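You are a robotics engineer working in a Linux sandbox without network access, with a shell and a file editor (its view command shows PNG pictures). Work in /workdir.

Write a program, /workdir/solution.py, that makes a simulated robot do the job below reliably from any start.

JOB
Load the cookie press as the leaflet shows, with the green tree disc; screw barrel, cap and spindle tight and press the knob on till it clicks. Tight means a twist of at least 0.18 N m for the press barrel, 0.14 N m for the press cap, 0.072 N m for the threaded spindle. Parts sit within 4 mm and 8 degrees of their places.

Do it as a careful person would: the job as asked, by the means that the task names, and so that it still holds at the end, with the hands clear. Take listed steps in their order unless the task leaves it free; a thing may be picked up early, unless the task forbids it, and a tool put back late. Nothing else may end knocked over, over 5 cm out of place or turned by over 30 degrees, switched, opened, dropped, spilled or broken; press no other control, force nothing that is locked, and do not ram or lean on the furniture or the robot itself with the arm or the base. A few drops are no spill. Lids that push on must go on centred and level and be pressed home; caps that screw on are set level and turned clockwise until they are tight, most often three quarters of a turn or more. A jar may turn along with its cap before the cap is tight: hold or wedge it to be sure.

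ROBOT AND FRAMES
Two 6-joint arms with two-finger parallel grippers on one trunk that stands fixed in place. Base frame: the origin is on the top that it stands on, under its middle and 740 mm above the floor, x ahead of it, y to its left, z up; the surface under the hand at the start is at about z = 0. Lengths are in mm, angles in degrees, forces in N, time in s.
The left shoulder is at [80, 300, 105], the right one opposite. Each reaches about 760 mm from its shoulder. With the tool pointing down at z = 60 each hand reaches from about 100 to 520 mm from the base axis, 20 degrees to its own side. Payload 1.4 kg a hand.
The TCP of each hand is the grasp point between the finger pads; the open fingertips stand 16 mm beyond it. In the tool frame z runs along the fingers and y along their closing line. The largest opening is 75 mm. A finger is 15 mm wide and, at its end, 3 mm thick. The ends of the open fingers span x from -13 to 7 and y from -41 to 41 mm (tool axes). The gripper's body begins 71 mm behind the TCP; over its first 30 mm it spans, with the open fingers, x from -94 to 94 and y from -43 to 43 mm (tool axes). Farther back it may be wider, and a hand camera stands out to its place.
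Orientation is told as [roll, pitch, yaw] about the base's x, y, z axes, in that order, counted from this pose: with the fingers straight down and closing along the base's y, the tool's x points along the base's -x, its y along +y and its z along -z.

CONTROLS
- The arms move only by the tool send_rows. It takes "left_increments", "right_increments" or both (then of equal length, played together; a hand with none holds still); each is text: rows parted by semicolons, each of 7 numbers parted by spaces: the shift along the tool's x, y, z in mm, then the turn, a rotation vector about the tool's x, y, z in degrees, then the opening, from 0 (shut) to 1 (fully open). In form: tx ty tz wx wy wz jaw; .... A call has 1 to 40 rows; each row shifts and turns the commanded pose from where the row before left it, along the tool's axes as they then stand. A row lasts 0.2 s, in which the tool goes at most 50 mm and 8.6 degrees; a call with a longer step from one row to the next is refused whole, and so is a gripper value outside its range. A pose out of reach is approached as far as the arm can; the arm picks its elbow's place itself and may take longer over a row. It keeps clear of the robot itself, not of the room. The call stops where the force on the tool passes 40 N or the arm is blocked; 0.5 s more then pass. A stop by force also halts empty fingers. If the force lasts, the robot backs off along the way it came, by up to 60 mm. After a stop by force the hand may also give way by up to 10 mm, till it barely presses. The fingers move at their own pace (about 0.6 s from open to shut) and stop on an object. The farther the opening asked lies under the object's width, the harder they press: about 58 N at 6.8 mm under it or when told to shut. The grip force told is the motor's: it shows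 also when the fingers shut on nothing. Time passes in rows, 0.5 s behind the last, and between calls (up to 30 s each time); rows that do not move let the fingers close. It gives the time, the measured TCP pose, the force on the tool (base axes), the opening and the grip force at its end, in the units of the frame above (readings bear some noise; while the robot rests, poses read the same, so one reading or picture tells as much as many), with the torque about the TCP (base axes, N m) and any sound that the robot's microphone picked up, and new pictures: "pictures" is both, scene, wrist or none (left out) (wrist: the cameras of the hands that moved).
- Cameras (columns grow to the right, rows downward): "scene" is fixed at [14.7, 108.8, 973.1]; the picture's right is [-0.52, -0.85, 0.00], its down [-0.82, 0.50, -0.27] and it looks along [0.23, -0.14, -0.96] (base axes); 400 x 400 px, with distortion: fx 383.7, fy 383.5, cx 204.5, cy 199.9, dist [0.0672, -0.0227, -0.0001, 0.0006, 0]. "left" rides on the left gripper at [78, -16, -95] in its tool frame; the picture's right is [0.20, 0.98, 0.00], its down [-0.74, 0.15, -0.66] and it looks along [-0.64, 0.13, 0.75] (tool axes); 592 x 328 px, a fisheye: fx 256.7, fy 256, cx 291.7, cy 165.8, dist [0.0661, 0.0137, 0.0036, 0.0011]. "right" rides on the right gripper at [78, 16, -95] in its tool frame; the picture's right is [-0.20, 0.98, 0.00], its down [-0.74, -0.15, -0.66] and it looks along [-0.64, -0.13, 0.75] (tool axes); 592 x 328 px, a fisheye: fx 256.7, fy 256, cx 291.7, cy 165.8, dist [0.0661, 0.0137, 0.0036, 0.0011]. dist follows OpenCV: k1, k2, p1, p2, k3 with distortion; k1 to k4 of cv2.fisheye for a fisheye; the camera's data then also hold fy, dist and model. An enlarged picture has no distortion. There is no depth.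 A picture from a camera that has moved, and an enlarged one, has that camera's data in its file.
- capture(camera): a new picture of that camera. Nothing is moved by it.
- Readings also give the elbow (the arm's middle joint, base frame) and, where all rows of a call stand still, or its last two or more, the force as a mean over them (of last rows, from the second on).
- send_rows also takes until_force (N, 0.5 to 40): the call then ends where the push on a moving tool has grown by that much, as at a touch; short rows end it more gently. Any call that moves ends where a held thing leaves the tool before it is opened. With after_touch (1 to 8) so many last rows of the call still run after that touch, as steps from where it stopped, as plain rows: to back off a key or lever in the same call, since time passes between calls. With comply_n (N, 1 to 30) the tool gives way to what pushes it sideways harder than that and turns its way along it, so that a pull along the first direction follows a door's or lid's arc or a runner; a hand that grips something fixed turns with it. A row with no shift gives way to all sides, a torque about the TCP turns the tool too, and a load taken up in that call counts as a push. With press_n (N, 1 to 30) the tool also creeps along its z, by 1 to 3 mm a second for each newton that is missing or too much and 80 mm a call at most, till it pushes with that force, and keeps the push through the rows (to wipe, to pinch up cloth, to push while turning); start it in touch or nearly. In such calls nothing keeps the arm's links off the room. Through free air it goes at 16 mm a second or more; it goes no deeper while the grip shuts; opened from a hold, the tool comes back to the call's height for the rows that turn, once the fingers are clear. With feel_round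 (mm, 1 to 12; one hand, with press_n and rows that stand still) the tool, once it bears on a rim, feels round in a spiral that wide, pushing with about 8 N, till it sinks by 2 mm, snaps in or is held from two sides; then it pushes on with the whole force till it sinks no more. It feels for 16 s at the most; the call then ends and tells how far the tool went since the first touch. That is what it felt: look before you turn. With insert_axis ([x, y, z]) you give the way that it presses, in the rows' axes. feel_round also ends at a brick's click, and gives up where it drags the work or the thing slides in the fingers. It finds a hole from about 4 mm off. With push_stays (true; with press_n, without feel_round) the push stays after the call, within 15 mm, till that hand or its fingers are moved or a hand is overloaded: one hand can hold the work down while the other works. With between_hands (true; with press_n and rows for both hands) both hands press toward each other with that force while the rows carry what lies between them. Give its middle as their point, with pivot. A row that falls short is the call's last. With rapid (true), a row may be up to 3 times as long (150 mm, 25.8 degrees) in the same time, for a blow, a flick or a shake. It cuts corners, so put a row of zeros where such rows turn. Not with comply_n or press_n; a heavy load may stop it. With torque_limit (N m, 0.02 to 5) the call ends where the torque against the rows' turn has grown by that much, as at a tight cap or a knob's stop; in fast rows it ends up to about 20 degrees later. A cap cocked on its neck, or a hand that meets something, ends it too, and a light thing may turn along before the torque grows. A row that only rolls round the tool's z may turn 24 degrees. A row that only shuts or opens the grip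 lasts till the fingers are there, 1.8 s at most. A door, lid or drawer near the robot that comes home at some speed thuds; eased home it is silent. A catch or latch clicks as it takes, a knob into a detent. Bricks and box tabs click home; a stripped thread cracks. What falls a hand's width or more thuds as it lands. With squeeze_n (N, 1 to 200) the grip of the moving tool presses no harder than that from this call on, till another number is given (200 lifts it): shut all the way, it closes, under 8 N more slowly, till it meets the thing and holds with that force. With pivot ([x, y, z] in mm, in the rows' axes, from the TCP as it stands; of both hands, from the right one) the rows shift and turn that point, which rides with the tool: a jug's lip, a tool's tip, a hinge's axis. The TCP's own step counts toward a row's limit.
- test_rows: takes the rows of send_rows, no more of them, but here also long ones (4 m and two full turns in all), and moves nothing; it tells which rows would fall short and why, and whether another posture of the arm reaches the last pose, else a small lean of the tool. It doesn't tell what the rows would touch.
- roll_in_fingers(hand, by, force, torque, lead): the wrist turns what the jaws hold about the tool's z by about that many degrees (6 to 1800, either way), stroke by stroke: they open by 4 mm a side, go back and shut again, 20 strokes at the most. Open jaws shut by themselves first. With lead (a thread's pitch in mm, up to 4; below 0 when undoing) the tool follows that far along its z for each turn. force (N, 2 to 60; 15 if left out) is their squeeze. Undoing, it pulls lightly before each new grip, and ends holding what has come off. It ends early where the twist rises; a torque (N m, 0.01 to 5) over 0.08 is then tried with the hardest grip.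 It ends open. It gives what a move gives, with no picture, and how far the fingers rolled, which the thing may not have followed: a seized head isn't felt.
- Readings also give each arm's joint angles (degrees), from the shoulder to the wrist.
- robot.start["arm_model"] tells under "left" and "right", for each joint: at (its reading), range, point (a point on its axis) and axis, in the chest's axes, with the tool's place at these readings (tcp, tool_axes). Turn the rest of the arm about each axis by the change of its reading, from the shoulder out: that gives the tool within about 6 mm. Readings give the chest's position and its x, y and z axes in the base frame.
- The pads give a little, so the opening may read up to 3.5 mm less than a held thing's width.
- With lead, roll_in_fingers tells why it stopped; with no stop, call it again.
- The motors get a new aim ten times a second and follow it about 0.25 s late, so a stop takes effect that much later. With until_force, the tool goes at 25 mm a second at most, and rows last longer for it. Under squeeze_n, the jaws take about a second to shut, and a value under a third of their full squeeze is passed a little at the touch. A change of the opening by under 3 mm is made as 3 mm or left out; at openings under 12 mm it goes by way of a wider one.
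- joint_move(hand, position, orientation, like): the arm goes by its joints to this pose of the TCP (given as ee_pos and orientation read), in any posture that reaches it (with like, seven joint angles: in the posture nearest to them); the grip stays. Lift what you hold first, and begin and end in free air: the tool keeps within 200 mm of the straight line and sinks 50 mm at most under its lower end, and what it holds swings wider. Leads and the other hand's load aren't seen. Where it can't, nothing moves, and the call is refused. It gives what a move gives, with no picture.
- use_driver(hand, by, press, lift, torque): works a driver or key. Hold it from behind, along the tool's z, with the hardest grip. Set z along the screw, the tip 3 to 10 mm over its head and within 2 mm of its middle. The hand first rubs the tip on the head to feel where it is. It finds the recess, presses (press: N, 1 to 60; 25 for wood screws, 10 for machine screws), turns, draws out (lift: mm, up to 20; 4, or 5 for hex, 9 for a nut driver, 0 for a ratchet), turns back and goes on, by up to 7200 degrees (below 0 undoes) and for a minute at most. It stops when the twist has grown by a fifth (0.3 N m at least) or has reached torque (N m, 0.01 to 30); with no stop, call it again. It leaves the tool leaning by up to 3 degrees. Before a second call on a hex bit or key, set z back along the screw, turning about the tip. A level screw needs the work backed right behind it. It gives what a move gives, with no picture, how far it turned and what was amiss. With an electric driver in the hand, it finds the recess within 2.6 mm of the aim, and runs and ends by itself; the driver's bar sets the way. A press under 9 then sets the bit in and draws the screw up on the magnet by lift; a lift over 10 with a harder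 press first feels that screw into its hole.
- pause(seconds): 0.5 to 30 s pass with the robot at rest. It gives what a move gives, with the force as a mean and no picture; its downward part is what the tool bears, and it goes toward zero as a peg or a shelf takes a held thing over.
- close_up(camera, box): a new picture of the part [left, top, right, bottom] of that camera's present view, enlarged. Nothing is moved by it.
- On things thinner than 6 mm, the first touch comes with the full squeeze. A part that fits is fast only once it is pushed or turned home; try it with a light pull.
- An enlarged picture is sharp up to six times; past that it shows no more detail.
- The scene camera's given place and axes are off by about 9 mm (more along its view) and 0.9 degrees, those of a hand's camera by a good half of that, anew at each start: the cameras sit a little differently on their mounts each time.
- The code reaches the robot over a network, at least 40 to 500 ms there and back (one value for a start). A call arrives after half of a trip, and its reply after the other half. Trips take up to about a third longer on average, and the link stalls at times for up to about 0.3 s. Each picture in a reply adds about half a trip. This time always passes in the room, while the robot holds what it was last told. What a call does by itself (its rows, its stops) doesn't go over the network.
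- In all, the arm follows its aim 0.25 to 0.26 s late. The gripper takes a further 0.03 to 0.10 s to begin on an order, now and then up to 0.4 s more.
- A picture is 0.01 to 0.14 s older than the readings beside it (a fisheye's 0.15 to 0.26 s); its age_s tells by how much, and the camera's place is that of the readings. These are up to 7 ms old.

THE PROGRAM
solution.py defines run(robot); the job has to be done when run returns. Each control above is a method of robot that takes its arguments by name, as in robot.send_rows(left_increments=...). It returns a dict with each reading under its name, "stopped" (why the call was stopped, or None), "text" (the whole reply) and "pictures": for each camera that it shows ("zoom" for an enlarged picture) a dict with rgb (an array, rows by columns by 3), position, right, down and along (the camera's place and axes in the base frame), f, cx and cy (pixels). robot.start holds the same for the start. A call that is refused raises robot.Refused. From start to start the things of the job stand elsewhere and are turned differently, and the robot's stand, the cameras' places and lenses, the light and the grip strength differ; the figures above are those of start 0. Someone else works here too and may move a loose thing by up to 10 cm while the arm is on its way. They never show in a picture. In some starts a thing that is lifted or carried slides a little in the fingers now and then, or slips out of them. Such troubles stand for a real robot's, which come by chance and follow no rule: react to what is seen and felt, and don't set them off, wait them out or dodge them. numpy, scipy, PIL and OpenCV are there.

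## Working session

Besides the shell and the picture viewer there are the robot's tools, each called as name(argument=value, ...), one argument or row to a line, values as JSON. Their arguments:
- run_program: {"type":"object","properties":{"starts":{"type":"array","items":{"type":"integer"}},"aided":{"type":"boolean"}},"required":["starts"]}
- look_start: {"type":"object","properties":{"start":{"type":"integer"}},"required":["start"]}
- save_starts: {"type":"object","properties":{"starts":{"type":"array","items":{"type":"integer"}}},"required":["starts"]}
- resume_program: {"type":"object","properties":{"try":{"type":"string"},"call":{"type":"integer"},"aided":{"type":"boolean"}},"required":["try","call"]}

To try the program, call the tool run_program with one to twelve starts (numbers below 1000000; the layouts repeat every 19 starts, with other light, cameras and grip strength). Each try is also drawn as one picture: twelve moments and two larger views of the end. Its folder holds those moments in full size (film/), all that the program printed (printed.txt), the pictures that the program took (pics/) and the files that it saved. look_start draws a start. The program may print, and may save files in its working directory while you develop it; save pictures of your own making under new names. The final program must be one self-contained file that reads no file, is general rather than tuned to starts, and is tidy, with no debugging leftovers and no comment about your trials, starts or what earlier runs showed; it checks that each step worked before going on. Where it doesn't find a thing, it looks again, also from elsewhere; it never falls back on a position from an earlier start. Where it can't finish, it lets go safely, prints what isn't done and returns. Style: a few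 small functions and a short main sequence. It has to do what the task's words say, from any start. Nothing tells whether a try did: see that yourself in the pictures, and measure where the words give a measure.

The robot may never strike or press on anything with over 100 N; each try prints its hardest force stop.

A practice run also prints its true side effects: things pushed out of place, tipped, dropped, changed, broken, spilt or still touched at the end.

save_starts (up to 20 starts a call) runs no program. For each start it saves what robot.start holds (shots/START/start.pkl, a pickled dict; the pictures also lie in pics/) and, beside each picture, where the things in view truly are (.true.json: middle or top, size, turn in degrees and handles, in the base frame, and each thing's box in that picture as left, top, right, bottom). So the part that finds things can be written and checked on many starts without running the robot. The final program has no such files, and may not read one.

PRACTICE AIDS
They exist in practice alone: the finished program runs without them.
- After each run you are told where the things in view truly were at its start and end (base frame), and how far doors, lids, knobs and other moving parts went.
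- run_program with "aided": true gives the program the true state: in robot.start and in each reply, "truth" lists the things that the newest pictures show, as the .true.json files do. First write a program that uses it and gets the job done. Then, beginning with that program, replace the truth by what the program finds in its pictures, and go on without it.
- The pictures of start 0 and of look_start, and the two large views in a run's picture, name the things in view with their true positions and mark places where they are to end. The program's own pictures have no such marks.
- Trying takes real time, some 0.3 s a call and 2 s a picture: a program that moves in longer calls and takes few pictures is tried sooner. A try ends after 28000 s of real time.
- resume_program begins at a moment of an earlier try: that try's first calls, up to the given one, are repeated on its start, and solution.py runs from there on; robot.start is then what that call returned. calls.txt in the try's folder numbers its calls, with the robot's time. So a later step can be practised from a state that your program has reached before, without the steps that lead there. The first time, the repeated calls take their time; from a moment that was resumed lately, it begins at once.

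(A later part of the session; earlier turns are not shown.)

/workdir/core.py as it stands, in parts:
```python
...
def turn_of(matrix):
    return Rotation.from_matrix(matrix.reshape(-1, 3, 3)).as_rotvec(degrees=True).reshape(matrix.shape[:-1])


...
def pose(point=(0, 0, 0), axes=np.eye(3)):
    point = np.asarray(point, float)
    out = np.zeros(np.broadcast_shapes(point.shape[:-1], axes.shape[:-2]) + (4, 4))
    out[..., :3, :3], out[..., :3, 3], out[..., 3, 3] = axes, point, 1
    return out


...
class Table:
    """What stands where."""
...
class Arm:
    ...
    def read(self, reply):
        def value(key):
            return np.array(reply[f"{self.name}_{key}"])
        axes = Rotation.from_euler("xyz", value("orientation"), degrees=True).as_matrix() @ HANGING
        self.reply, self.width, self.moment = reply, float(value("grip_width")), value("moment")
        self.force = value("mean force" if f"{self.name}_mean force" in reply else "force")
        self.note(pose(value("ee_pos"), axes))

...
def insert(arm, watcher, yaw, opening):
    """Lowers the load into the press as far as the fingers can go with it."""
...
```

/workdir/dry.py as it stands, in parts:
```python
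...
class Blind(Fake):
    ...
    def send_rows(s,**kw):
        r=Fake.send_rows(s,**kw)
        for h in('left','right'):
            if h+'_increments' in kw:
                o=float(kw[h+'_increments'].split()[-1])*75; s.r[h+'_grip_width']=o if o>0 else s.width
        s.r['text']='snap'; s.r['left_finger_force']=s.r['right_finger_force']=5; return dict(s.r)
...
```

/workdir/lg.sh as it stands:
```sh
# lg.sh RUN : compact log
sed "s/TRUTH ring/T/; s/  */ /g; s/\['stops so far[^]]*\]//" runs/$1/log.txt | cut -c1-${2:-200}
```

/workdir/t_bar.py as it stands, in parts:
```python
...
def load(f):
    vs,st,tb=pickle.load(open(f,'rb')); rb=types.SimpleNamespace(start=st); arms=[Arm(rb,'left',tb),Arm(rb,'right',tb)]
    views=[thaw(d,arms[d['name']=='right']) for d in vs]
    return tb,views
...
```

```bash
cd /workdir; cat src/a_parts.py; grep -l "robot's body" runs/*/log.txt | wc -l;  grep -H "robot's body" runs/*/log.txt | cut -c1-170 | grep -v 045_start75 | head -30
```

```text
# ---------------------------------------------------------------- parts

# Half sections as (radius, height) corners, counterclockwise.
SECTIONS = {
    "ring": [(20.4, 0), (27.6, 0), (27.6, 22), (25.3, 22), (24, 20.8), (24, 10), (18.7, 10)],
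    "disc": [(0, 0), (23.4, 0), (23.4, 2.4), (0, 2.4)],
    "barrel": [(21, 0), (22.6, 0), (23.4, 1.5), (22.6, 9), (22.6, 96), (23.4, 103.5), (22.6, 105), (21.8, 105),
               (21, 104.2)],
    "dough": [(0, 0), (17.3, 0), (19.3, 2), (19.3, 77), (17.3, 79), (0, 79)],
    "piston": [(0, 0), (18.9, 0), (20.35, 1.5), (20.35, 13), (9.5, 13), (9.5, 23), (6.7, 23), (5.7, 22),
               (5.7, 8), (0, 8)],
    "cap": [(24, 0), (27.7, 0), (27.7, 14), (25.6, 16), (11, 17), (11, 26), (6.6, 26), (5.4, 24.9),
            (5.4, 12), (24, 12)],
    "spindle": [(0, 0), *((4 + k % 2, 2 * k) for k in range(41)), (4, 82), (10.9, 82), (10.9, 96), (4, 96), (4, 107),
                (2.8, 108), (0, 108)],
    "knob": [(0, 0), (19, 0), (22, 3), (22, 15), (16, 21), (0, 21)],
}


# The heights of each part's foot in the finished press and where it rests when it is put in, the
# height of the rim that it has to pass, the gap over that rim at which it is lined up, how far aside
# and above it may seem to be once it is past the rim, and how far off the vertical it is best seen.
Place = namedtuple("Place", "seat rest rim hover aside above slant")
PLACES = {
    "disc": Place(10, 10, 22, 6, 4, 3, 20),
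    "barrel": Place(12.4, 17.4, 22, 5, 3, 1.8, 50),
    "dough": Place(12.4, 12.4, 117, 6, 8, 7, 20),
    "piston": Place(91.4, 91.4, 117, 7, 6, 6, 25),
    "cap": Place(106, 110.5, 117, 12, 3, 3, 50),
    "spindle": Place(112, 128, 132, 4, 2.4, 2.2, 55),
    "knob": Place(207.5, 209.5, 220, 6, 2.5, 4, 55),
}
INNER = ("disc", "dough", "piston")


class Part:
    """A turned body. Its frame stands at the middle of its foot, with z along its axis."""
    GRAIN, BORDER = 0.25, 4

    def __init__(self, name, section=None, frame=None):
        self.name, self.frame = name, frame
        self.level = 0.0            # the height of its foot in the press
        self.confirmed = False      # whether it was missed, and then surveyed in the same place
        self.twists = []            # what the wrist has read while screwing it
        self.turned = 0.0           # how far it has been screwed
        self.dent = np.zeros(3)     # along which of its directions a grip squashes it, and by what share
        self.section = np.array(SECTIONS[name.split()[-1]] if section is None else section, float)
        self.radius, self.height = self.section.max(0)
        self.limit = np.array([self.radius, self.height + self.BORDER]) + self.BORDER
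        solid = np.zeros((self.limit / self.GRAIN).astype(int)[::-1] + 2, np.uint8)
        cv2.fillPoly(solid, [np.rint((self.section + [0, self.BORDER]) / self.GRAIN).astype(np.int32)], 1)
        self.field = (ndimage.distance_transform_edt(1 - solid) - ndimage.distance_transform_edt(solid)) * self.GRAIN

    @property
    def axis(self):
        return self.frame[:3, 2]

    def at(self, height):
        return self.frame[:3, 3] + height * self.axis

    @property
    def middle(self):
        return self.at(self.height / 2)

    @property
    def spine(self):
        return self.at(self.height * np.linspace(0.1, 0.9, 9)[:, None])

    @property
    def centre(self):
        return self.frame @ pose(self.height / 2 * UP)

    @property
    def end_for_end(self):
        return pose(self.height * UP, turn(180 * X))

    def reverse(self):
        self.frame = self.frame @ self.end_for_end

    def circle(self, radius, height):
        """Points round the axis, for one radius or many."""
        return carry(self.frame, np.multiply.outer(radius, turn(YAWS[:, None] * UP) @ X) + height * UP)

    def gap(self, points):
        """How far points lie outside of the body."""
        offset = points - self.frame[:3, 3]
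        height = offset @ self.axis
        radius = np.sqrt(np.abs(np.einsum("...i,...i", offset, offset) - height ** 2))
        r, h = np.minimum(radius, self.limit[0]), np.clip(height + self.BORDER, 0, self.limit[1])
        near = self.field[(h / self.GRAIN + 0.5).astype(int), (r / self.GRAIN + 0.5).astype(int)]
        return near + np.hypot(radius - r, height + self.BORDER - h)

    def girth(self, height):
        radii = np.arange(0, 40, self.GRAIN)
        return 2 * np.max(radii * (self.gap(carry(self.frame, np.outer(radii, X) + height * UP)) <= 0))

    def edges(self, eye, spacing):
        """Points on the creases and on the outline as seen from the eye, with the edges' directions."""
        eye = carry(np.linalg.inv(self.frame), eye)
        points, directions = [], []
        for (r, h), (r2, h2) in zip(self.section, np.roll(self.section, -1, 0)):
            around = np.linspace(0, 2 * np.pi, int(2 * np.pi * r / spacing), endpoint=False)
            out = np.c_[np.cos(around), np.sin(around), 0 * around]
            points.append(r * out + h * UP)
            directions.append(np.cross(UP, out))
            if h == h2 or r + r2 == 0:
                continue
            grazing = (r + (eye[2] - h) * (r2 - r) / (h2 - h)) / norm(eye[:2])
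            share = np.linspace(0, 1, int(abs(h2 - h) / spacing) + 2)[1:-1, None]
            for side in (-1, 1) if abs(grazing) < 1 else ():
                around = np.arctan2(eye[1], eye[0]) + side * np.arccos(grazing)
                out = np.array([np.cos(around), np.sin(around), 0])
                along = (r2 - r) * out + (h2 - h) * UP
                points.append(r * out + h * UP + share * along)
                directions.append(unit(along) + 0 * share)
        return carry(self.frame, np.concatenate(points)), np.concatenate(directions) @ self.frame[:3, :3].T

    def hides(self, points, eye):
        """Which points the body hides from the eye."""
        toward, walked = unit(eye - points), np.full(len(points), 0.5)
        hidden = np.zeros(len(points), bool)
        for _ in range(40):
            gap = self.gap(points + walked[:, None] * toward)
            hidden |= gap < -0.4
            walked = np.minimum(walked + np.maximum(0.6 * gap, 0.2 + 0.15 * walked.clip(0, 8)), norm(eye - points))
        return hidden


def standing(point, axis=UP):
    """A frame at a point, with z along an axis."""
    return pose(point, np.column_stack([*across(axis), axis]))


def outline(parts):
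    return np.concatenate([part.edges(part.middle + [300, 200, 100], 6)[0] for part in parts])


# ---------------------------------------------------------------- the hand

# A finger's cuts: the tool's z, from x, to x, and the thickness.
FINGER = np.array([(15.5, 0, 7, 3), (0, -13, 7, 6), (-25, -33, 7, 13), (-45, -56, 6, 21), (-59, -84, 5, 26),
                   (-71, -86, 4, 26)])


def finger_corners(width):
    """The corners of both fingers' cuts at an opening, in the tool's frame."""
    return np.array([[[(x, side * (width / 2 + y), z) for x in (back, front) for y in (0, thick)]
                      for z, back, front, thick in FINGER] for side in (-1, 1)])


def hand_balls(width, side):
    """Balls that cover the hand, as x, y, z and radius in the tool's frame."""
    balls = []
    for z in (14, 9, 3, -4, -12, -22, -33, -45, -57, -66):
        back, front, thick = (np.interp(-z, -FINGER[:, 0], FINGER[:, k]) for k in (1, 2, 3))
        radius = thick / 2
        for x in np.linspace(back + radius, front - radius, int((front - back) / (thick + 4)) + 2):
            balls += [(x, sign * (width / 2 + radius), z, radius) for sign in (-1, 1)]
    balls += [(x, y, -87, 17) for x in (-79, -55, -31, -7) for y in (-36, -12, 12, 36)]
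    balls += [(-44, 0, z, 36) for z in (-115, -145)]
    return np.array(balls + [(22, -5 * side, -122, 14), (54, -10 * side, -115, 14), (86, -16 * side, -106, 20)])


# ---------------------------------------------------------------- the table

BOARD, POST, TALLEST = 8, 22, 120       # the heights of the boards, the discs' posts and the loose parts
BOARD_SPAN = 205                        # how far a board may reach from a stand on it


def pillar(name, foot, radius, height):
    return Part(name, [(0, 0), (radius, 0), (radius, height), (0, height)], pose(foot))


class Table:
    """What stands where."""

    def __init__(self):
        self.parts, self.press, self.leaflet = {}, [], None      # press: the parts put together so far
        self.floor = TALLEST        # what the hands stay above
        self.top = 0.0              # the table's height under the press, as surveyed
        self.failures = 0           # how often the present step has gone wrong
        self.berth = 18             # the room that the arms leave each other
        self.stands = [pillar("post", -999 * UP, 12, POST), pillar("holder", -999 * UP, 14, 36)]
        self.fixtures = [pillar("pole", (0, 0, 0), 25, 500), pillar("pole's foot", (0, 0, 0), 55, 25),
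                         pillar("left base", (65, 300, 0), 55, 150), pillar("right base", (65, -300, 0), 55, 150)]

    def seat(self, height):
        return pose(self.press[0].at(0) + np.multiply.outer(height, UP))

    def stack(self, point, height):
        """Stands the press upright, with this height of its axis at a point."""
        for part in self.press:
            part.frame = pose(point + (part.level - height) * UP)

    def shell(self, but):
        """The parts of the press that show from outside, without one."""
        return [part for part in self.press if part.name not in INNER and part is not but]

    def add(self, part, level):
        part.level, part.frame = level, self.seat(level)
        self.press.append(part)

    def around(self, part):
        return [thing for thing in self.things([part]) if norm(thing.middle - part.middle) < 150]

    def things(self, but=()):
        return [thing for thing in (*self.parts.values(), *self.stands, *self.fixtures) if thing not in but]

    def gap(self, points, but=()):
        """How far points keep from the things on the table."""
        gap = np.full(points.shape[:-1], 70.0)
        if self.leaflet is not None:
            frame, half = self.leaflet
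            beyond = np.abs((points - frame[:3, 3]) @ frame[:3, :3]) - half
            gap = np.minimum(gap, norm(np.maximum(beyond, 0)) + np.minimum(beyond.max(-1), 0))
        for thing in self.things(but):
            near = norm(points - thing.middle) < np.hypot(thing.radius, thing.height / 2) + 70
            gap[near] = np.minimum(gap[near], thing.gap(points[near]))
        return gap


3
runs/029_start37/log.txt: #430 1405.1 r n16  [162.7, -287.8, 81.6] [22.6, 31.7, -46.4] F [-0.4, 0.8, 3.0] [0.0, 0.05, 0.12] w 75.0 0.1  ["right hand out of reach, approac
runs/029_start37/log.txt: #431 1406.0 r n26  [163.1, -287.8, 81.6] [22.7, 31.7, -46.4] F [-0.7, 3.0, 0.8] [-0.01, 0.04, 0.1] w 75.0 0.1  ["right hand out of reach, approa
runs/029_start37/log.txt: #432 1407.0 r n26  [163.1, -287.8, 81.6] [22.7, 31.7, -46.4] F [-1.1, 2.0, 1.1] [-0.03, 0.06, 0.11] w 75.0 0.0  ["right hand out of reach, appro
runs/029_start37/log.txt: #806 2369.9 r n4  [185.8, -280.9, 61.1] [-0.3, -27.5, -79.5] F [-0.3, 1.9, 2.0] [0.06, 0.06, -0.09] w 59.5 0.0  ["right hand out of reach, appro
runs/035_start71/log.txt: #253 562.3 l n6  [195.0, 73.1, 135.8] [6.8, 74.2, 174.0] F [0.2, 4.1, -2.6] [-0.52, 0.09, 0.12] w 46.4 51.9  ["left hand out of reach, approache
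runs/035_start71/log.txt: #332 819.8 l n11  [208.6, 60.7, 100.4] [30.4, 67.9, -161.7] F [1.6, 1.9, -1.0] [-0.12, -0.07, 0.02] w 57.3 0.1  ["left hand out of reach, approa
runs/035_start71/log.txt: #335 824.9 l n11  [208.1, 60.1, 99.7] [29.6, 67.9, -162.4] F [1.1, 1.6, -1.2] [-0.11, -0.02, 0.03] w 69.4 0.0  ["left hand out of reach, approac
```

View /workdir/runs/045_start75/film.png

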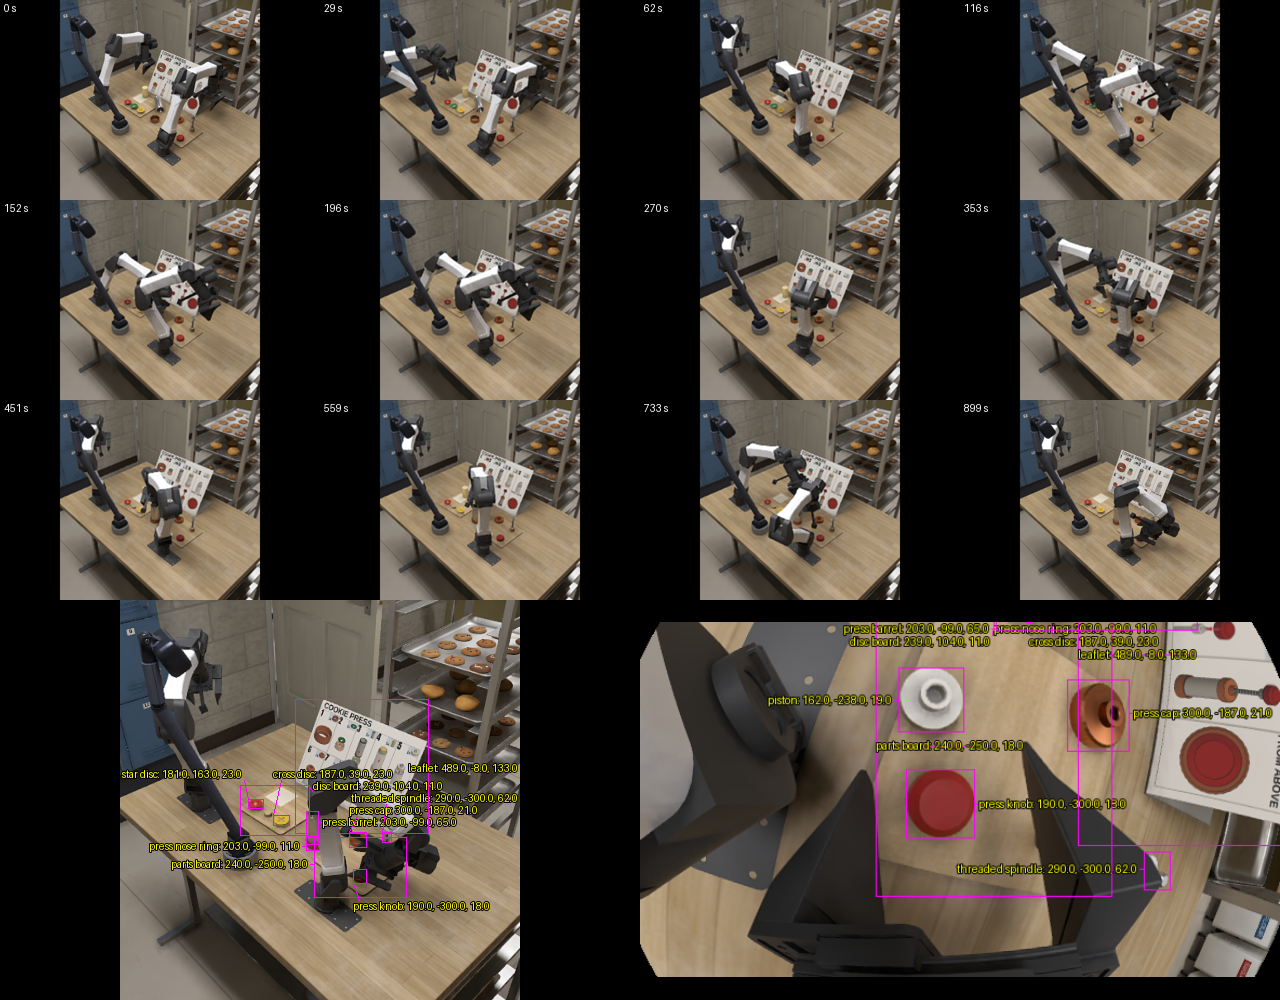

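```bash
cd /workdir; cat t_self.py; cat t_meet.py; cat dev.py | head -70
```

```text
from harness import *
import pickle,re,glob
arms,tb=state('035_start71','barrel')
rows=[]
for f in sorted(glob.glob('runs/0[23]*/log.txt')):
    P=[];H=[];FM=[];N=[]
    for l in open(f):
        m=re.match(r' #(\d+) \S+ ([lr]) n\d+ +(\{.*\})? ?(\[.*?\]) (\[.*?\]) F (\[.*?\]) (\[.*?\])',l)
        if m:
            p,o,F,M=[np.array(eval(m[k])) for k in (4,5,6,7)]
            P.append(pose(p,Rotation.from_euler('xyz',o,degrees=True).as_matrix()@HANGING)); H.append(m[2]=='r'); FM.append(np.r_[F,M]); N.append(int(m[1]))
    if not P: continue
    P,H,FM,N=map(np.array,(P,H,FM,N))
    for h in (0,1):
        if not (H==h).any(): continue
        a=arms[h]; T=P[H==h]; q=a.links.inverse(T)[0]; _,Pt,A=a.links.forward(q)
        tau=np.einsum('njk,nk->nj',np.cross(A,T[:,None,:3,3]-Pt),FM[H==h,:3])/1000+np.einsum('njk,nk->nj',A,FM[H==h,3:])
        for n,qq,t in zip(N[H==h],q,tau): rows.append((f[5:-8],h,n,qq,t))
pickle.dump(rows,open('tmp/qtau.pkl','wb'))
from off import *
import re
st=pickle.load(open('shots/0/start.pkl','rb')); rb=types.SimpleNamespace(start=st); tb=Table(); arms={n[0]:Arm(rb,n,tb) for n in ('left','right')}
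def parse(l):
    m=re.match(r' #(\d+) \S+ ([lr]) n(\d+) (\{[^}]*\} )?\[([^\]]*)\] \[([^\]]*)\] F .* w (\S+)',re.sub(' +',' ',l))
    if not m: return None
    f=lambda s:np.array(s.split(','),float)
    return m.group(2),int(m.group(1)),pose(f(m.group(5)),Rotation.from_euler('xyz',f(m.group(6)),degrees=True).as_matrix()@HANGING),float(m.group(7))
def balls(a,T,w):
    q=a.links.inverse(T)[0]; b=hand_balls(w,a.side); L=a.limbs(q,1)
    return np.r_[np.c_[carry(T,b[:,:3]),b[:,3]],np.pad(L,((0,0),(0,1)),constant_values=LIMB)],np.r_[b[:,:3],np.arange(len(L))[:,None]*np.ones(3)+1000]
out=[]
for f in sorted(sum([glob.glob(f'runs/{r}/log.txt') for r in sys.argv[1:]],[])):
    P={}; best=None
    for l in open(f):
        if l.startswith('>> assemble') and best: out.append(best); best=None
        if l.startswith('<< watcher'): best=(999,)
        p=parse(l)
        if not p: continue
        P[p[0]]=p
        if len(P)==2 and best and norm(P['l'][2][:3,3]-P['r'][2][:3,3])<260 and ' n26' not in l:
            (A,a),(B,b)=(balls(arms[k],P[k][2],P[k][3]) for k in 'lr'); D=cdist(A[:,:3],B[:,:3])-A[:,3:]-B[:,3]; i,j=np.unravel_index(D.argmin(),D.shape)
            if D.min()<best[0]: best=(round(D.min()),f[5:16],p[1],a[i],b[j],round(norm(P['l'][2][:3,3]-P['r'][2][:3,3])),'MEET' if 'other arm' in l else '')
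for o in sorted(out,key=lambda o:o[0])[:14]: print(*o)
print(len(out))
"""dev harness: logs every call to log.txt and keeps replies in log.pkl"""
import sys; sys.path.insert(0,'/workdir')
import pickle, time, traceback, numpy as np
import core
from core import *
np.set_printoptions(precision=2,suppress=True,linewidth=220)
F=None
def log(*a):
    global F
    if F is None: F=open('log.txt','w')
    print(*a,file=F,flush=True)
def extra(r): return [l for l in r['text'].split('\n') if not l.startswith(('left_','right_','chest','clock')) and 'allow a turn' not in l and 'times; it has' not in l]
def short(n): return n.replace('press ','').replace('chilled ','').replace('threaded ','').replace('nose ','').replace(' log','').replace('tree ','')
def truth(r): return {short(t['name']):t for t in r.get('truth',[])}
class Spy:
    def __init__(s,robot): s.robot=robot; s.start=robot.start; s.Refused=robot.Refused; s.n=0; s.clock=0; s.truth=truth(robot.start)
    def __getattr__(s,name):
        def call(**kw):
            r=getattr(s.robot,name)(**kw); s.n+=1; s.clock=r.get('clock',s.clock); new=truth(r)
            for k,t in new.items():
                if k in s.truth and t['centre'][2]<70 and s.truth[k]['centre'][2]<70 and norm(np.subtract(t['centre'],s.truth[k]['centre']))>20: log('** MOVED',k,s.n,s.truth[k]['centre'],t['centre'],t['tilt'])
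            s.truth.update(new)
            h=[k[:-11] for k in kw if k.endswith('_increments')] or ([kw['hand']] if 'hand' in kw else [])
            o={k:v for k,v in kw.items() if not k.endswith('_increments') and k!='pictures'}
            if h:
                h=h[0]; n=kw.get(h+'_increments','').count(';')+1
                log(f' #{s.n} {s.clock} {h[0]} n{n}',o or '',r[h+'_ee_pos'],r[h+'_orientation'],'F',r.get(h+'_mean force',r[h+'_force']),r[h+'_moment'],'w',r[h+'_grip_width'],r[h+'_finger_force'],r['stopped'] or '',extra(r) or '')
            return r
        return call
def freeze(v):
    d={k:x for k,x in v.__dict__.items() if k not in ('tones','fingers','hues')}; a=d.pop('arm'); d['name']=a.name; d['offsets']=a.offsets; d['mount']=a.mount; return d
def thaw(d,arm=None):
    v=View.__new__(View); v.__dict__.update(d); v.arm=arm; v.grain=d.get('grain',1.0); return v

def true_part(T,name,yawsign=1):
    t=T[name]; p=Part(name); c=np.array(t['centre'],float); ax=UP
    p.frame=standing(c-ax*p.height/2,ax); return p
def draw(view,parts,scale=1,col=(0,255,255),fing=False,others=()):
    im=cv2.resize(view.rgb[...,::-1].copy(),None,fx=scale,fy=scale,interpolation=cv2.INTER_CUBIC)
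    if fing:
        m=cv2.resize(view.fingers.astype(np.uint8),None,fx=scale,fy=scale); cv2.drawContours(im,cv2.findContours(m,cv2.RETR_LIST,cv2.CHAIN_APPROX_NONE)[0],-1,(255,0,255),1)
    for p in parts:
        P,_=p.edges(view.eye,2.0); px=view.project(P); ok=view.clear(px)
        for b in [*parts,*others]: ok&=~b.hides(P,view.eye)
        for u in (px[ok]+0.5)*scale-0.5: cv2.circle(im,tuple(int(v) for v in u*8),6,col,-1,cv2.LINE_AA,3)
    return im
```

```bash
cd /workdir; sh lg.sh 045_start66 210 | sed -n '/DOUGH/,/PISTON/p' | cut -c1-200 | head -150
```

```text
>> assemble 201 DOUGH cpu 138
<< stance left score 15.3 pitch 20 aside False
 #202 582.0 l n13 [274.6, 220.5, 135.6] [-2.1, -21.9, 5.4] F [2.64, -2.09, 2.18] [-0.08, -0.04, 0.04] w 74.9 0.1 
 fit f203_063_dough find_near [0.5, 0.49] at [285.4 234.2 9.2] moved [0. 1.8 0.3] tilt 1.0 by 0.5 | T [296. 227. 47.] t0 y63
 #204 584.8 l n5 [282.1, 221.8, 116.5] [-1.8, -21.0, 5.0] F [-0.85, -1.24, 2.88] [0.06, 0.05, 0.04] w 55.1 0.0 
 #205 590.8 l n26 [283.5, 222.3, 117.6] [-1.9, -21.3, 5.1] F [0.1, 0.3, 1.1] [0.02, -0.02, -0.03] w 55.1 0.0 
 #206 593.0 l n7 [291.9, 222.9, 90.3] [-1.7, -21.0, 5.2] F [-0.68, -1.33, 2.37] [0.11, 0.01, 0.12] w 55.1 0.1 
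 #207 599.0 l n26 [292.2, 223.1, 90.5] [-1.9, -21.2, 5.2] F [-0.4, -0.4, -0.8] [-0.03, -0.01, -0.02] w 55.1 0.1 
 #208 602.8 l n7 {'squeeze_n': 2} [292.4, 223.2, 90.5] [-1.9, -21.2, 5.3] F [-0.53, -0.25, 0.21] [0.0, -0.05, -0.03] w 29.1 4.6 
 #209 606.2 l n13 [291.7, 223.0, 170.6] [-1.8, -21.0, 5.1] F [-3.24, 1.92, -5.07] [-0.05, -0.1, -0.02] w 30.7 3.6 
 fit f210_064_dough measure_load [0.42, 0.34] at [284.9 233. 86.5] moved [-0.2 -1.1 -2.9] tilt 1.0 by 0.5 | T [295. 228. 124.] t0 y59
<< take left w 30.7 | T [295. 228. 124.] t0 y59
>> put_in 210 dough left
 #211 611.0 l n15 [169.8, -3.2, 228.7] [-0.5, -22.1, -67.2] F [-2.0, 5.06, -6.13] [-0.04, -0.04, 0.07] w 30.7 3.1 
<< astray [ 1.1 80.2 0.3] | T [ -3. -2. 180.] t1 y-13
<< vantages right score 10.5
 #212 617.7 r n19 [80.1, -126.8, 179.3] [29.0, -37.4, 17.1] F [-1.69, 0.3, 2.78] [-0.1, 0.0, 0.09] w 74.9 0.1 
<< watcher right dist 294 slant 74 ease 24 side 19
 fit f213_065_ring find_press [0.35, 0.34] at [174.7 8.6 6. ] moved [-1.2 0.9 2.3] tilt 1.1 by 1.1 | T [180. 5. 11.] t0 y98
 fit f213_066_dough measure_load [0.45, 0.45] at [175.4 6.8 144.3] moved [-0. -0.1 -0.1] tilt 0.3 by 0.1 | T [ -3. -2. 180.] t1 y-13
 fit f214_067_ring align [0.31, 0.31] at [177. 8.4 6. ] moved [ 0. -0.4 0.9] tilt 0.0 by 0.0 | T [180. 5. 11.] t0 y98
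 fit f214_068_ring align [0.3, 0.3] at [177.5 7.5 4.3] moved [ 0.5 -0.9 -1.7] tilt 0.0 by 0.0 | T [180. 5. 11.] t0 y98
 fit f214_069_dough measure_load [0.42, 0.42] at [175.5 6.6 144.2] moved [ 0.1 -0.1 -0. ] tilt 0.2 by 0.1 | T [ -3. -2. 181.] t1 y-13
 fit f214_070_ring align [0.29, 0.29] at [177.6 7.5 4.2] moved [ 0. -0. -0.1] tilt 0.0 by 0.0 | T [180. 5. 11.] t0 y98
<< look (True, True) est [ -2.1 -0.8 140. ] drift [ 1.4 -1.3 2.1] | T [ -3. -2. 181.] t1 y-13
<< astray [ 2.2 17. 0.2] | T [ -3. -2. 181.] t1 y-13
 #215 626.5 l n5 [171.8, -1.8, 215.9] [-0.6, -21.9, -67.1] F [0.94, -5.9, 3.15] [0.06, 0.02, 0.09] w 30.7 3.3 
 #216 632.5 l n26 [172.3, -2.3, 215.9] [-0.6, -22.1, -66.9] F [1.6, -4.6, 2.8] [0.04, 0.02, -0.01] w 30.7 3.4 
 #217 638.4 l n26 [172.2, -2.5, 216.8] [-0.6, -22.3, -66.8] F [1.5, -2.5, 2.4] [0.0, -0.02, -0.02] w 30.7 3.1 
 #218 640.0 l n4 [171.2, -2.2, 211.9] [-0.5, -21.9, -67.0] F [2.81, -4.96, 3.25] [0.06, 0.05, -0.04] w 30.7 3.2 
 fit f220_071_ring align [0.29, 0.29] at [177.6 7.5 4.2] moved [ 0.1 0.3 -2. ] tilt 0.0 by 0.0 | T [180. 5. 11.] t0 y98
 fit f220_072_ring align [0.35, 0.35] at [177.3 7.2 5.4] moved [-0.3 -0.2 1.2] tilt 0.0 by 0.0 | T [180. 5. 11.] t0 y98
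 fit f220_073_dough measure_load [0.42, 0.42] at [176.5 7.7 127.1] moved [ 0. 0. -0.1] tilt 0.5 by 0.1 | T [ -1. 0. 163.] t1 y-13
 fit f220_074_ring align [0.35, 0.35] at [177.3 7.2 5.3] moved [ 0. -0. -0.] tilt 0.0 by 0.0 | T [180. 5. 11.] t0 y98
<< look (True, True) est [ -0.8 0.5 121.8] drift [ 2.1 -1.2 2.9] | T [ -1. 0. 163.] t1 y-13
<< astray [ 1. -1.2 0.5] | T [ -1. 0. 163.] t1 y-13
 #221 647.2 l n4 [172.3, -3.9, 217.4] [-0.6, -22.5, -66.6] F [-1.78, 5.26, -6.46] [-0.09, 0.03, -0.07] w 30.7 2.8 
 #222 653.2 l n26 [172.2, -3.0, 218.1] [-0.6, -22.4, -66.6] F [1.4, -1.5, 2.0] [0.02, 0.02, 0.02] w 30.7 3.2 
 #223 659.2 l n26 [173.2, -3.7, 218.6] [-0.5, -22.6, -66.4] F [-3.1, 4.6, -6.2] [-0.07, -0.04, 0.02] w 30.7 3.4 
 #224 660.8 l n4 [172.5, -3.0, 213.8] [-0.5, -22.2, -66.5] F [2.41, -5.39, 2.99] [0.05, 0.04, -0.01] w 30.7 3.9 
 fit f226_075_ring align [0.28, 0.28] at [177.3 7.2 5.3] moved [-0.3 0.1 -1.4] tilt 0.0 by 0.0 | T [180. 5. 11.] t0 y98
 fit f226_076_ring align [0.33, 0.33] at [177.8 7.5 5.3] moved [ 0.5 0.3 -0. ] tilt 0.0 by 0.0 | T [180. 5. 11.] t0 y98
 fit f226_077_dough measure_load [0.41, 0.41] at [178.3 6.7 128.8] moved [ 0. -0.1 -0.1] tilt 0.3 by 0.1 | T [ 0. -1. 165.] t1 y-12
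 fit f226_078_ring align [0.33, 0.33] at [177.8 7.5 5.2] moved [ 0. -0. -0.1] tilt 0.0 by 0.0 | T [180. 5. 11.] t0 y98
<< look (True, True) est [ 0.5 -0.8 123.6] drift [ 3. -0.9 2.9] | T [ 0. -1. 165.] t1 y-12
<< astray [0.9 0.6 0.3] | T [ 0. -1. 165.] t1 y-12
 #227 667.4 l n3 [172.8, -3.5, 216.9] [-0.7, -22.5, -66.3] F [-1.39, 4.71, -5.67] [0.0, -0.09, -0.01] w 30.7 3.1 
 #228 673.4 l n26 [173.2, -3.2, 217.8] [-0.6, -22.6, -66.4] F [-0.4, 1.0, -0.7] [-0.06, 0.0, 0.0] w 30.7 3.0 
 #229 679.4 l n26 [171.9, -2.0, 217.1] [-0.6, -22.5, -66.4] F [-2.3, 3.7, -4.2] [-0.02, 0.02, 0.0] w 30.7 3.8 
 #230 680.9 l n4 [172.0, -1.3, 212.7] [-0.6, -22.3, -66.3] F [1.82, -4.91, 3.22] [0.05, -0.01, 0.0] w 30.7 3.6 
 fit f232_079_ring align [0.28, 0.28] at [177.8 7.5 5.2] moved [-0.4 0.4 -1.2] tilt 0.0 by 0.0 | T [180. 5. 11.] t0 y98
 fit f232_080_ring align [0.35, 0.35] at [178.3 7.7 5.4] moved [0.5 0.2 0.2] tilt 0.0 by 0.0 | T [180. 5. 11.] t0 y98
 fit f232_081_dough measure_load [0.42, 0.42] at [177.7 8.2 128. ] moved [ 0.1 0. -0.1] tilt 0.2 by 0.1 | T [ -1. 0. 164.] t1 y-12
 fit f232_082_ring align [0.35, 0.35] at [178.4 7.7 5.3] moved [ 0. 0. -0.] tilt 0.0 by 0.0 | T [180. 5. 11.] t0 y98
<< look (True, True) est [ -0.6 0.5 122.6] drift [ 3.8 -0.3 3. ] | T [ -1. 0. 164.] t1 y-12
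<< astray [ 0.8 -0.4 0.2] | T [ -1. 0. 164.] t1 y-12
<< astray [ 0.8 122.6 0.2] | T [ -1. 0. 164.] t1 y-12
 #233 689.3 l n11 [172.4, -2.8, 196.0] [-0.6, -22.4, -66.3] F [1.57, -5.45, 3.08] [0.08, 0.02, -0.01] w 30.7 3.7 
 fit f235_083_ring align [0.27, 0.27] at [178.4 7.7 5.3] moved [ 0.1 0.9 -0.6] tilt 0.0 by 0.0 | T [180. 5. 11.] t0 y98
 fit f235_084_ring align [0.32, 0.33] at [178.4 7.7 5.1] moved [ 0. 0.1 -0.2] tilt 0.0 by 0.0 | T [180. 5. 11.] t0 y98
 fit f235_085_dough measure_load [0.4, 0.4] at [177.7 6.6 111.1] moved [-0.1 -0.2 -0. ] tilt 0.2 by 0.2 | T [ -1. -1. 147.] t1 y-12
 fit f235_086_ring align [0.32, 0.33] at [178.4 7.7 5.1] moved [ 0. -0. -0.] tilt 0.0 by 0.0 | T [180. 5. 11.] t0 y98
<< look (True, True) est [ -0.7 -1.1 106. ] drift [4.4 0.2 2.3] | T [ -1. -1. 147.] t1 y-12
<< astray [1.3 1. 0.2] | T [ -1. -1. 147.] t1 y-12
 #236 697.5 l n9 [172.8, -3.2, 147.8] [-0.6, -22.4, -66.1] F [1.61, -5.73, 1.89] [0.07, 0.01, 0.06] w 30.7 4.0 
 fit f238_087_ring align [0.28, 0.28] at [178.4 7.7 5.1] moved [-0. 0.9 0.3] tilt 0.0 by 0.0 | T [180. 5. 11.] t0 y98
 fit f238_088_ring align [0.33, 0.33] at [178.5 8.1 4.4] moved [ 0.1 0.4 -0.7] tilt 0.0 by 0.0 | T [180. 5. 11.] t0 y98
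 fit f238_089_dough measure_load [0.37, 0.37] at [179.8 8.7 62.5] moved [1. 1.1 0. ] tilt 1.3 by 1.4 | T [ 0. -1. 98.] t1 y-12
 fit f238_090_ring align [0.33, 0.33] at [178.5 8.2 4.5] moved [0. 0. 0.] tilt 0.0 by 0.0 | T [180. 5. 11.] t0 y98
<< look (True, True) est [ 1.3 0.5 58. ] drift [5.1 0.6 1.5] | T [ 0. -1. 98.] t1 y-12
<< astray [1.3 1.5 1.3] | T [ 0. -1. 98.] t1 y-12
 #239 707.3 r n19 [192.7, -453.8, 277.8] [-2.8, -34.5, -49.0] F [-0.55, 1.18, -3.99] [-0.08, -0.03, -0.11] w 74.9 0.0 
 #240 713.3 r n26 [190.4, -453.5, 279.4] [-2.7, -34.9, -49.4] F [0.4, 0.1, -1.2] [0.02, -0.01, -0.05] w 74.9 0.0 
 #241 715.3 l n4 [172.9, -3.7, 148.3] [-0.6, -22.6, -66.2] F [-0.17, 0.31, -1.39] [0.04, 0.04, -0.02] w 50.7 0.1 
 #242 717.3 l n6 [168.7, 5.0, 177.3] [-0.6, -22.7, -66.3] F [0.51, -0.24, -3.38] [-0.09, 0.01, -0.02] w 50.7 0.0 
<< vantages left score 16.7
 #243 722.1 l n16 [188.5, 38.7, 146.7] [-29.0, 15.8, 1.3] F [2.13, -1.85, 1.9] [0.15, -0.04, -0.02] w 74.6 0.0 
 fit f244_091_ring find_press [0.3, 0.31] at [176.6 7.1 3.6] moved [-1.8 -1.1 -0.5] tilt 1.0 by 1.0 | T [180. 5. 11.] t0 y98
<< colour_shows True
<< astray [0. 0. 0.] | T [ 2. 1. 52.] t0 y-13
<< assemble | T [ 2. 1. 52.] t0 y-13
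>> assemble 244 PISTON cpu 175
```

```bash
cd /workdir; grep -H -A1 "'squeeze_n': 2}" runs/0[2-4]*/log.txt | sed 's/runs\///; s/log.txt//' | grep -v '^--' | awk '{ for(i=1;i<=NF;i++) if($i=="w") print $1,$2,$(i+1),$(i+2)}' | paste - - | sort -k3 -n | awk '{print $1,$2,$3,$4,"->",$7,$8}' | head -90; grep -il "broken\|dent" runs/*/printed.txt runs/*/*.txt 2>/dev/null | head
```

```text
045_start66/- #209 30.7 3.6 -> 31.9 5.9
044_start75/: #298 31.6 5.9 -> 31.6 5.3
045_start80/- #253 31.6 5.2 -> 33.0 3.6
044_start68/: #212 31.7 6.2 -> 31.7 6.0
045_start76/- #210 31.7 5.5 -> 31.6 5.3
045_start75/- #209 31.9 5.7 -> 31.7 5.6
044_start70/: #210 32.0 4.9 -> 32.0 4.4
044_start71/: #263 32.0 5.6 -> 32.0 5.8
045_start82/- #227 32.8 3.7 -> 33.2 3.8
044_start76/: #385 32.9 3.8 -> 32.9 3.9
044_start66/: #245 33.0 3.9 -> 33.0 3.6
045_start81/- #201 33.0 3.6 -> 32.8 4.2
045_start84/- #197 33.0 4.4 ->  
045_start83/- #284 33.2 3.0 -> 33.0 3.9
044_start79/: #189 34.2 1.6 -> 29.1 4.6
044_start69/: #166 35.5 1.6 -> 35.5 1.4
```

```bash
cd /workdir; grep -v "^  fit" runs/045_start66/log.txt | grep -n "\['\|\[\"\|\*\*\|!!" | cut -c1-260 | head -30; sh lg.sh 045_start66 170 | sed -n '/PISTON/,/CAP/p' | grep -v "^ fit" | tail -42
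```

```text
105:** MOVED barrel 88 [305.0, 52.0, 68.0] [304.0, 52.0, 35.0] 89
226:!! The barrel is tight: it took 0.22 N m.
290:** MOVED piston 254 [289.0, -140.0, 20.0] [289.0, -140.0, 69.0] 0
333:** MOVED cap 288 [327.0, -52.0, 18.0] [328.0, -51.0, 67.0] 12
415:!! The cap is tight: it took 0.21 N m.
666:!! The spindle is tight: it took 0.12 N m.
677:** MOVED knob 612 [157.0, -164.0, 18.0] [157.0, -164.0, 67.0] 0
711: #640 1813.9 l n3  [172.1, -29.4, 232.2] [-0.4, -30.4, -73.4] F [0.24, -1.06, 16.69] [-0.04, 0.11, 0.03] w 42.1 60.1  ['heard: snap']
719:!! The press is loaded, tight and has its knob on.
 #250 750.5 r n26 [292.5, -152.9, 66.8] [0.4, -18.3, 89.7] F [-0.3, 0.0, -0.7] [0.02, -0.02, -0.01] w 35.1 0.1 
 #251 752.5 r n6 [291.5, -143.9, 40.6] [0.4, -18.1, 89.9] F [0.24, -1.1, 2.53] [0.03, 0.06, 0.12] w 35.1 0.0 
 #252 758.5 r n26 [292.3, -143.4, 40.6] [0.3, -18.4, 89.7] F [-0.4, -0.8, -0.7] [0.0, -0.03, -0.03] w 35.1 0.1 
 #253 760.8 r n7 {'squeeze_n': 200} [292.3, -143.5, 40.6] [0.3, -18.4, 89.7] F [0.22, 0.06, -0.03] [-0.05, -0.01, 0.02] w 16.9 60.4 
** MOVED piston 254 [289.0, -140.0, 20.0] [289.0, -140.0, 69.0] 0
 #254 763.4 r n9 [292.0, -143.5, 90.1] [0.2, -18.4, 89.8] F [1.01, -0.19, -3.7] [0.0, -0.07, 0.02] w 16.9 60.6 
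<< take right w 16.9 | T [ 289. -140. 69.] t0 y-76
>> put_in 255 piston right
 #256 768.2 r n11 [185.9, -4.9, 174.0] [-1.8, -19.1, 72.8] F [-1.7, -4.38, -4.32] [0.13, 0.0, 0.09] w 16.9 60.1 
<< astray [ 0.5 28.8 0.1] | T [ 0. -5. 150.] t1 y-93
<< vantages left score 9.2
 #257 776.0 l n20 [80.4, 113.5, 172.8] [-34.9, -36.3, -15.9] F [0.08, -0.55, 3.09] [0.16, 0.01, -0.05] w 74.6 0.1 
<< watcher left dist 277 slant 76 ease 26 side 26
<< look (True, True) est [ 1. -4.3 137.7] drift [0.4 2.3 2.8] | T [ 0. -5. 150.] t1 y-93
<< astray [ 4.4 13.7 0.5] | T [ 0. -5. 150.] t1 y-93
 #260 785.7 r n5 [184.4, -2.7, 163.9] [-1.8, -19.0, 72.8] F [2.16, 2.79, 2.99] [-0.07, 0.05, 0.08] w 16.9 60.1 
 #261 791.7 r n26 [185.1, -1.6, 163.4] [-1.8, -19.2, 72.5] F [-0.2, 1.5, 0.1] [-0.03, -0.02, -0.01] w 16.9 59.7 
 #262 797.7 r n26 [184.3, -1.5, 162.0] [-1.5, -19.3, 72.7] F [0.7, 1.9, -0.1] [-0.04, 0.03, 0.01] w 16.9 60.3 
 #263 799.5 r n5 [184.8, -1.5, 159.7] [-1.5, -19.2, 72.6] F [1.29, 4.01, 2.85] [-0.08, 0.05, 0.04] w 16.9 59.6 
<< look (True, True) est [ -0.8 -0.7 123.2] drift [1.6 1.2 3. ] | T [ -1. -1. 135.] t1 y-92
<< astray [ 1. -0.8 0.1] | T [ -1. -1. 135.] t1 y-92
 #266 807.6 r n3 [186.1, -0.9, 163.9] [-1.3, -19.3, 72.5] F [-2.62, -4.49, -3.58] [0.05, -0.09, -0.08] w 16.9 59.5 
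 #267 813.6 r n26 [185.1, -0.5, 164.2] [-1.5, -19.3, 72.9] F [-1.0, -2.9, -2.2] [-0.01, 0.01, 0.01] w 16.9 60.1 
 #268 819.6 r n26 [186.1, -0.8, 165.1] [-1.5, -19.2, 72.5] F [1.2, 1.5, 1.3] [-0.01, 0.01, 0.02] w 16.9 59.8 
 #269 821.3 r n5 [186.0, -1.1, 160.2] [-1.6, -19.1, 72.5] F [1.54, 5.14, 2.86] [-0.08, 0.05, -0.03] w 16.9 59.7 
<< look (True, True) est [ 0.6 -0.4 123.7] drift [0.4 2.4 3.7] | T [ 0. -1. 136.] t1 y-92
<< astray [ 0.7 -0.3 0. ] | T [ 0. -1. 136.] t1 y-92
<< astray [ 0.7 123.7 0. ] | T [ 0. -1. 136.] t1 y-92
 #272 831.0 r n12 [185.7, -1.3, 141.3] [-1.6, -19.0, 72.4] F [2.47, 5.71, 2.62] [-0.04, 0.06, 0.01] w 16.9 59.7 
<< look (True, True) est [ 0.3 -0.4 104.8] drift [1.2 2.5 3.4] | T [ 0. -1. 117.] t1 y-91
<< astray [ 0.5 -0.2 0.4] | T [ 0. -1. 117.] t1 y-91
 #275 838.9 r n5 [186.0, -0.8, 125.9] [-1.5, -19.1, 72.3] F [0.75, 4.18, 3.51] [-0.04, 0.1, -0.03] w 16.9 59.7 
<< look (True, True) est [-0.5 -0.7 90.1] drift [2.2 2.5 2.5] | T [ 0. -1. 101.] t1 y-91
<< astray [ 0.9 -1.3 0.6] | T [ 0. -1. 101.] t1 y-91
 #278 849.8 l n20 [209.9, 451.8, 286.6] [-1.0, -37.8, 49.0] F [-0.36, -1.35, -4.5] [0.11, -0.07, 0.11] w 74.6 0.1 
 #279 851.4 r n4 [186.4, -0.3, 125.8] [-1.5, -19.3, 72.3] F [0.65, 2.65, 2.27] [-0.05, 0.06, -0.02] w 22.6 0.1 
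 #280 853.4 r n6 [184.6, -9.9, 153.6] [-1.5, -19.4, 72.3] F [-0.11, 0.5, -3.09] [0.07, 0.01, -0.07] w 22.6 0.1 
<< vantages right score 17.3
 #281 858.2 r n16 [185.3, -37.9, 143.1] [23.7, 7.9, 3.8] F [3.46, 3.59, 1.7] [-0.02, -0.14, 0.07] w 74.9 0.1 
<< astray [ 1.3 -1.5 0.5] | T [ 0. 0. 103.] t0 y-91
<< assemble | T [ 0. 0. 103.] t0 y-91
>> assemble 282 CAP cpu 214
```

```bash
cd /workdir; cat > solution.py <<'EOF'
import sys; sys.path.insert(0,'/workdir')
from harness import *
def run(robot):
    robot=Spy(robot)
    def jaw(w,n=7,**k): robot.send_rows(left_increments=';'.join(['0 0 0 0 0 0 %.3f'%(w/75)]*n),**k)
    for w,sq in ((33,200),(33,5),(33,6),(33,5),(32.5,6),(33,200),(33,6),(33,4)):
        jaw(w,squeeze_n=sq); jaw(w,3); jaw(55,4)
    st=pickle.load(open('/workdir/runs/045_start66/survey36.pkl','rb'))[1] if os.path.exists('/workdir/runs/045_start66/survey36.pkl') else pickle.load(open(glob.glob('/workdir/runs/045_start66/survey*.pkl')[0],'rb'))[1]
    a=Arm(types.SimpleNamespace(start=st),'right',Table()); a.read(robot.start)
    def P(p,o): return pose(p,Rotation.from_euler('xyz',o,degrees=True).as_matrix()@HANGING)
    def rows(T0,Ts,jw):
        out=[]
        for T in Ts:
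            s=np.linalg.inv(T0)@T; out.append(' '.join('%.3f'%v for v in (*s[:3,3],*turn_of(s[:3,:3]),jw))); T0=T
        return ';'.join(out)
    for jw in (1,0.4):
        T=P([160,-284,76],[24.6,29.4,-42.9])
        r=robot.test_rows(right_increments=rows(a.reading,[pose([80,0,60])@T]+[pose([x,0,0])@T for x in range(30,-31,-6)],jw))
        log(jw,r['text'],list(r))
EOF
```

```text
(no output)
```

resume_program(
  try="045_start66",
  call=207,
  aided=true,
)

```text
start 66: the program crashed; ended at 643 s after 25 calls; force stops 0; side effects: none; picture: runs/046_start66/film.png
truly, at the start (base frame, mm): press nose ring middle [195.0, 18.0, 11.0], turned -109.0 degrees; tree disc middle [179.0, 210.0, 23.0], turned -88.0 degrees; chilled dough log middle [296.0, 227.0, 47.0], turned 63.0 degrees; piston middle [290.0, -140.0, 19.0], turned -76.0 degrees; press barrel middle [267.0, 150.0, 32.0], turned 123.0 degrees; press cap middle [327.0, -52.0, 18.0], turned -114.0 degrees; threaded spindle middle [290.0, -200.0, 62.0], turned -90.0 degrees; press knob middle [157.0, -159.0, 18.0], turned 84.0 degrees; disc board middle [234.0, 212.0, 11.0], turned -88.0 degrees; star disc middle [177.0, 272.0, 23.0], turned -88.0 degrees; cross disc middle [181.0, 148.0, 23.0], turned -88.0 degrees; parts board middle [240.0, -150.0, 18.0], turned -90.0 degrees; leaflet middle [489.0, 26.0, 133.0], turned -86.0 degrees
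truly, at the end (base frame, mm): press nose ring middle [180.0, 5.0, 11.0], turned 98.0 degrees; tree disc middle [180.0, 5.0, 11.0], turned 148.0 degrees; chilled dough log middle [296.0, 227.0, 47.0], turned 62.0 degrees; piston middle [290.0, -140.0, 19.0], turned -76.0 degrees; press barrel middle [180.0, 5.0, 65.0], turned 69.0 degrees; press cap middle [327.0, -52.0, 18.0], turned -114.0 degrees; threaded spindle middle [290.0, -200.0, 62.0], turned -90.0 degrees; press knob middle [157.0, -159.0, 18.0], turned 84.0 degrees; disc board middle [234.0, 212.0, 11.0], turned -88.0 degrees; star disc middle [177.0, 272.0, 23.0], turned -88.0 degrees; cross disc middle [180.0, 148.0, 23.0], turned -88.0 degrees; leaflet middle [489.0, 26.0, 133.0], turned -86.0 degrees; parts board middle [240.0, -150.0, 18.0], turned -90.0 degrees
Traceback (most recent call last):
  File "solution.py", line 18, in run
    r=robot.test_rows(right_increments=rows(a.reading,[pose([80,0,60])@T]+[pose([x,0,0])@T for x in range(30,-31,-6)],jw))
  File "/workdir/dev.py", line 27, in call
    log(f' #{s.n} {s.clock} {h[0]} n{n}',o or '',r[h+'_ee_pos'],r[h+'_orientation'],'F',r.get(h+'_mean force',r[h+'_force']),r[h+'_moment'],'w',r[h+'_grip_width'],r[h+'_finger_force'],r['stopped'] or '',extra(r) or '')
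                                                 ~^^^^^^^^^^^^^
KeyError: 'right_ee_pos'
```

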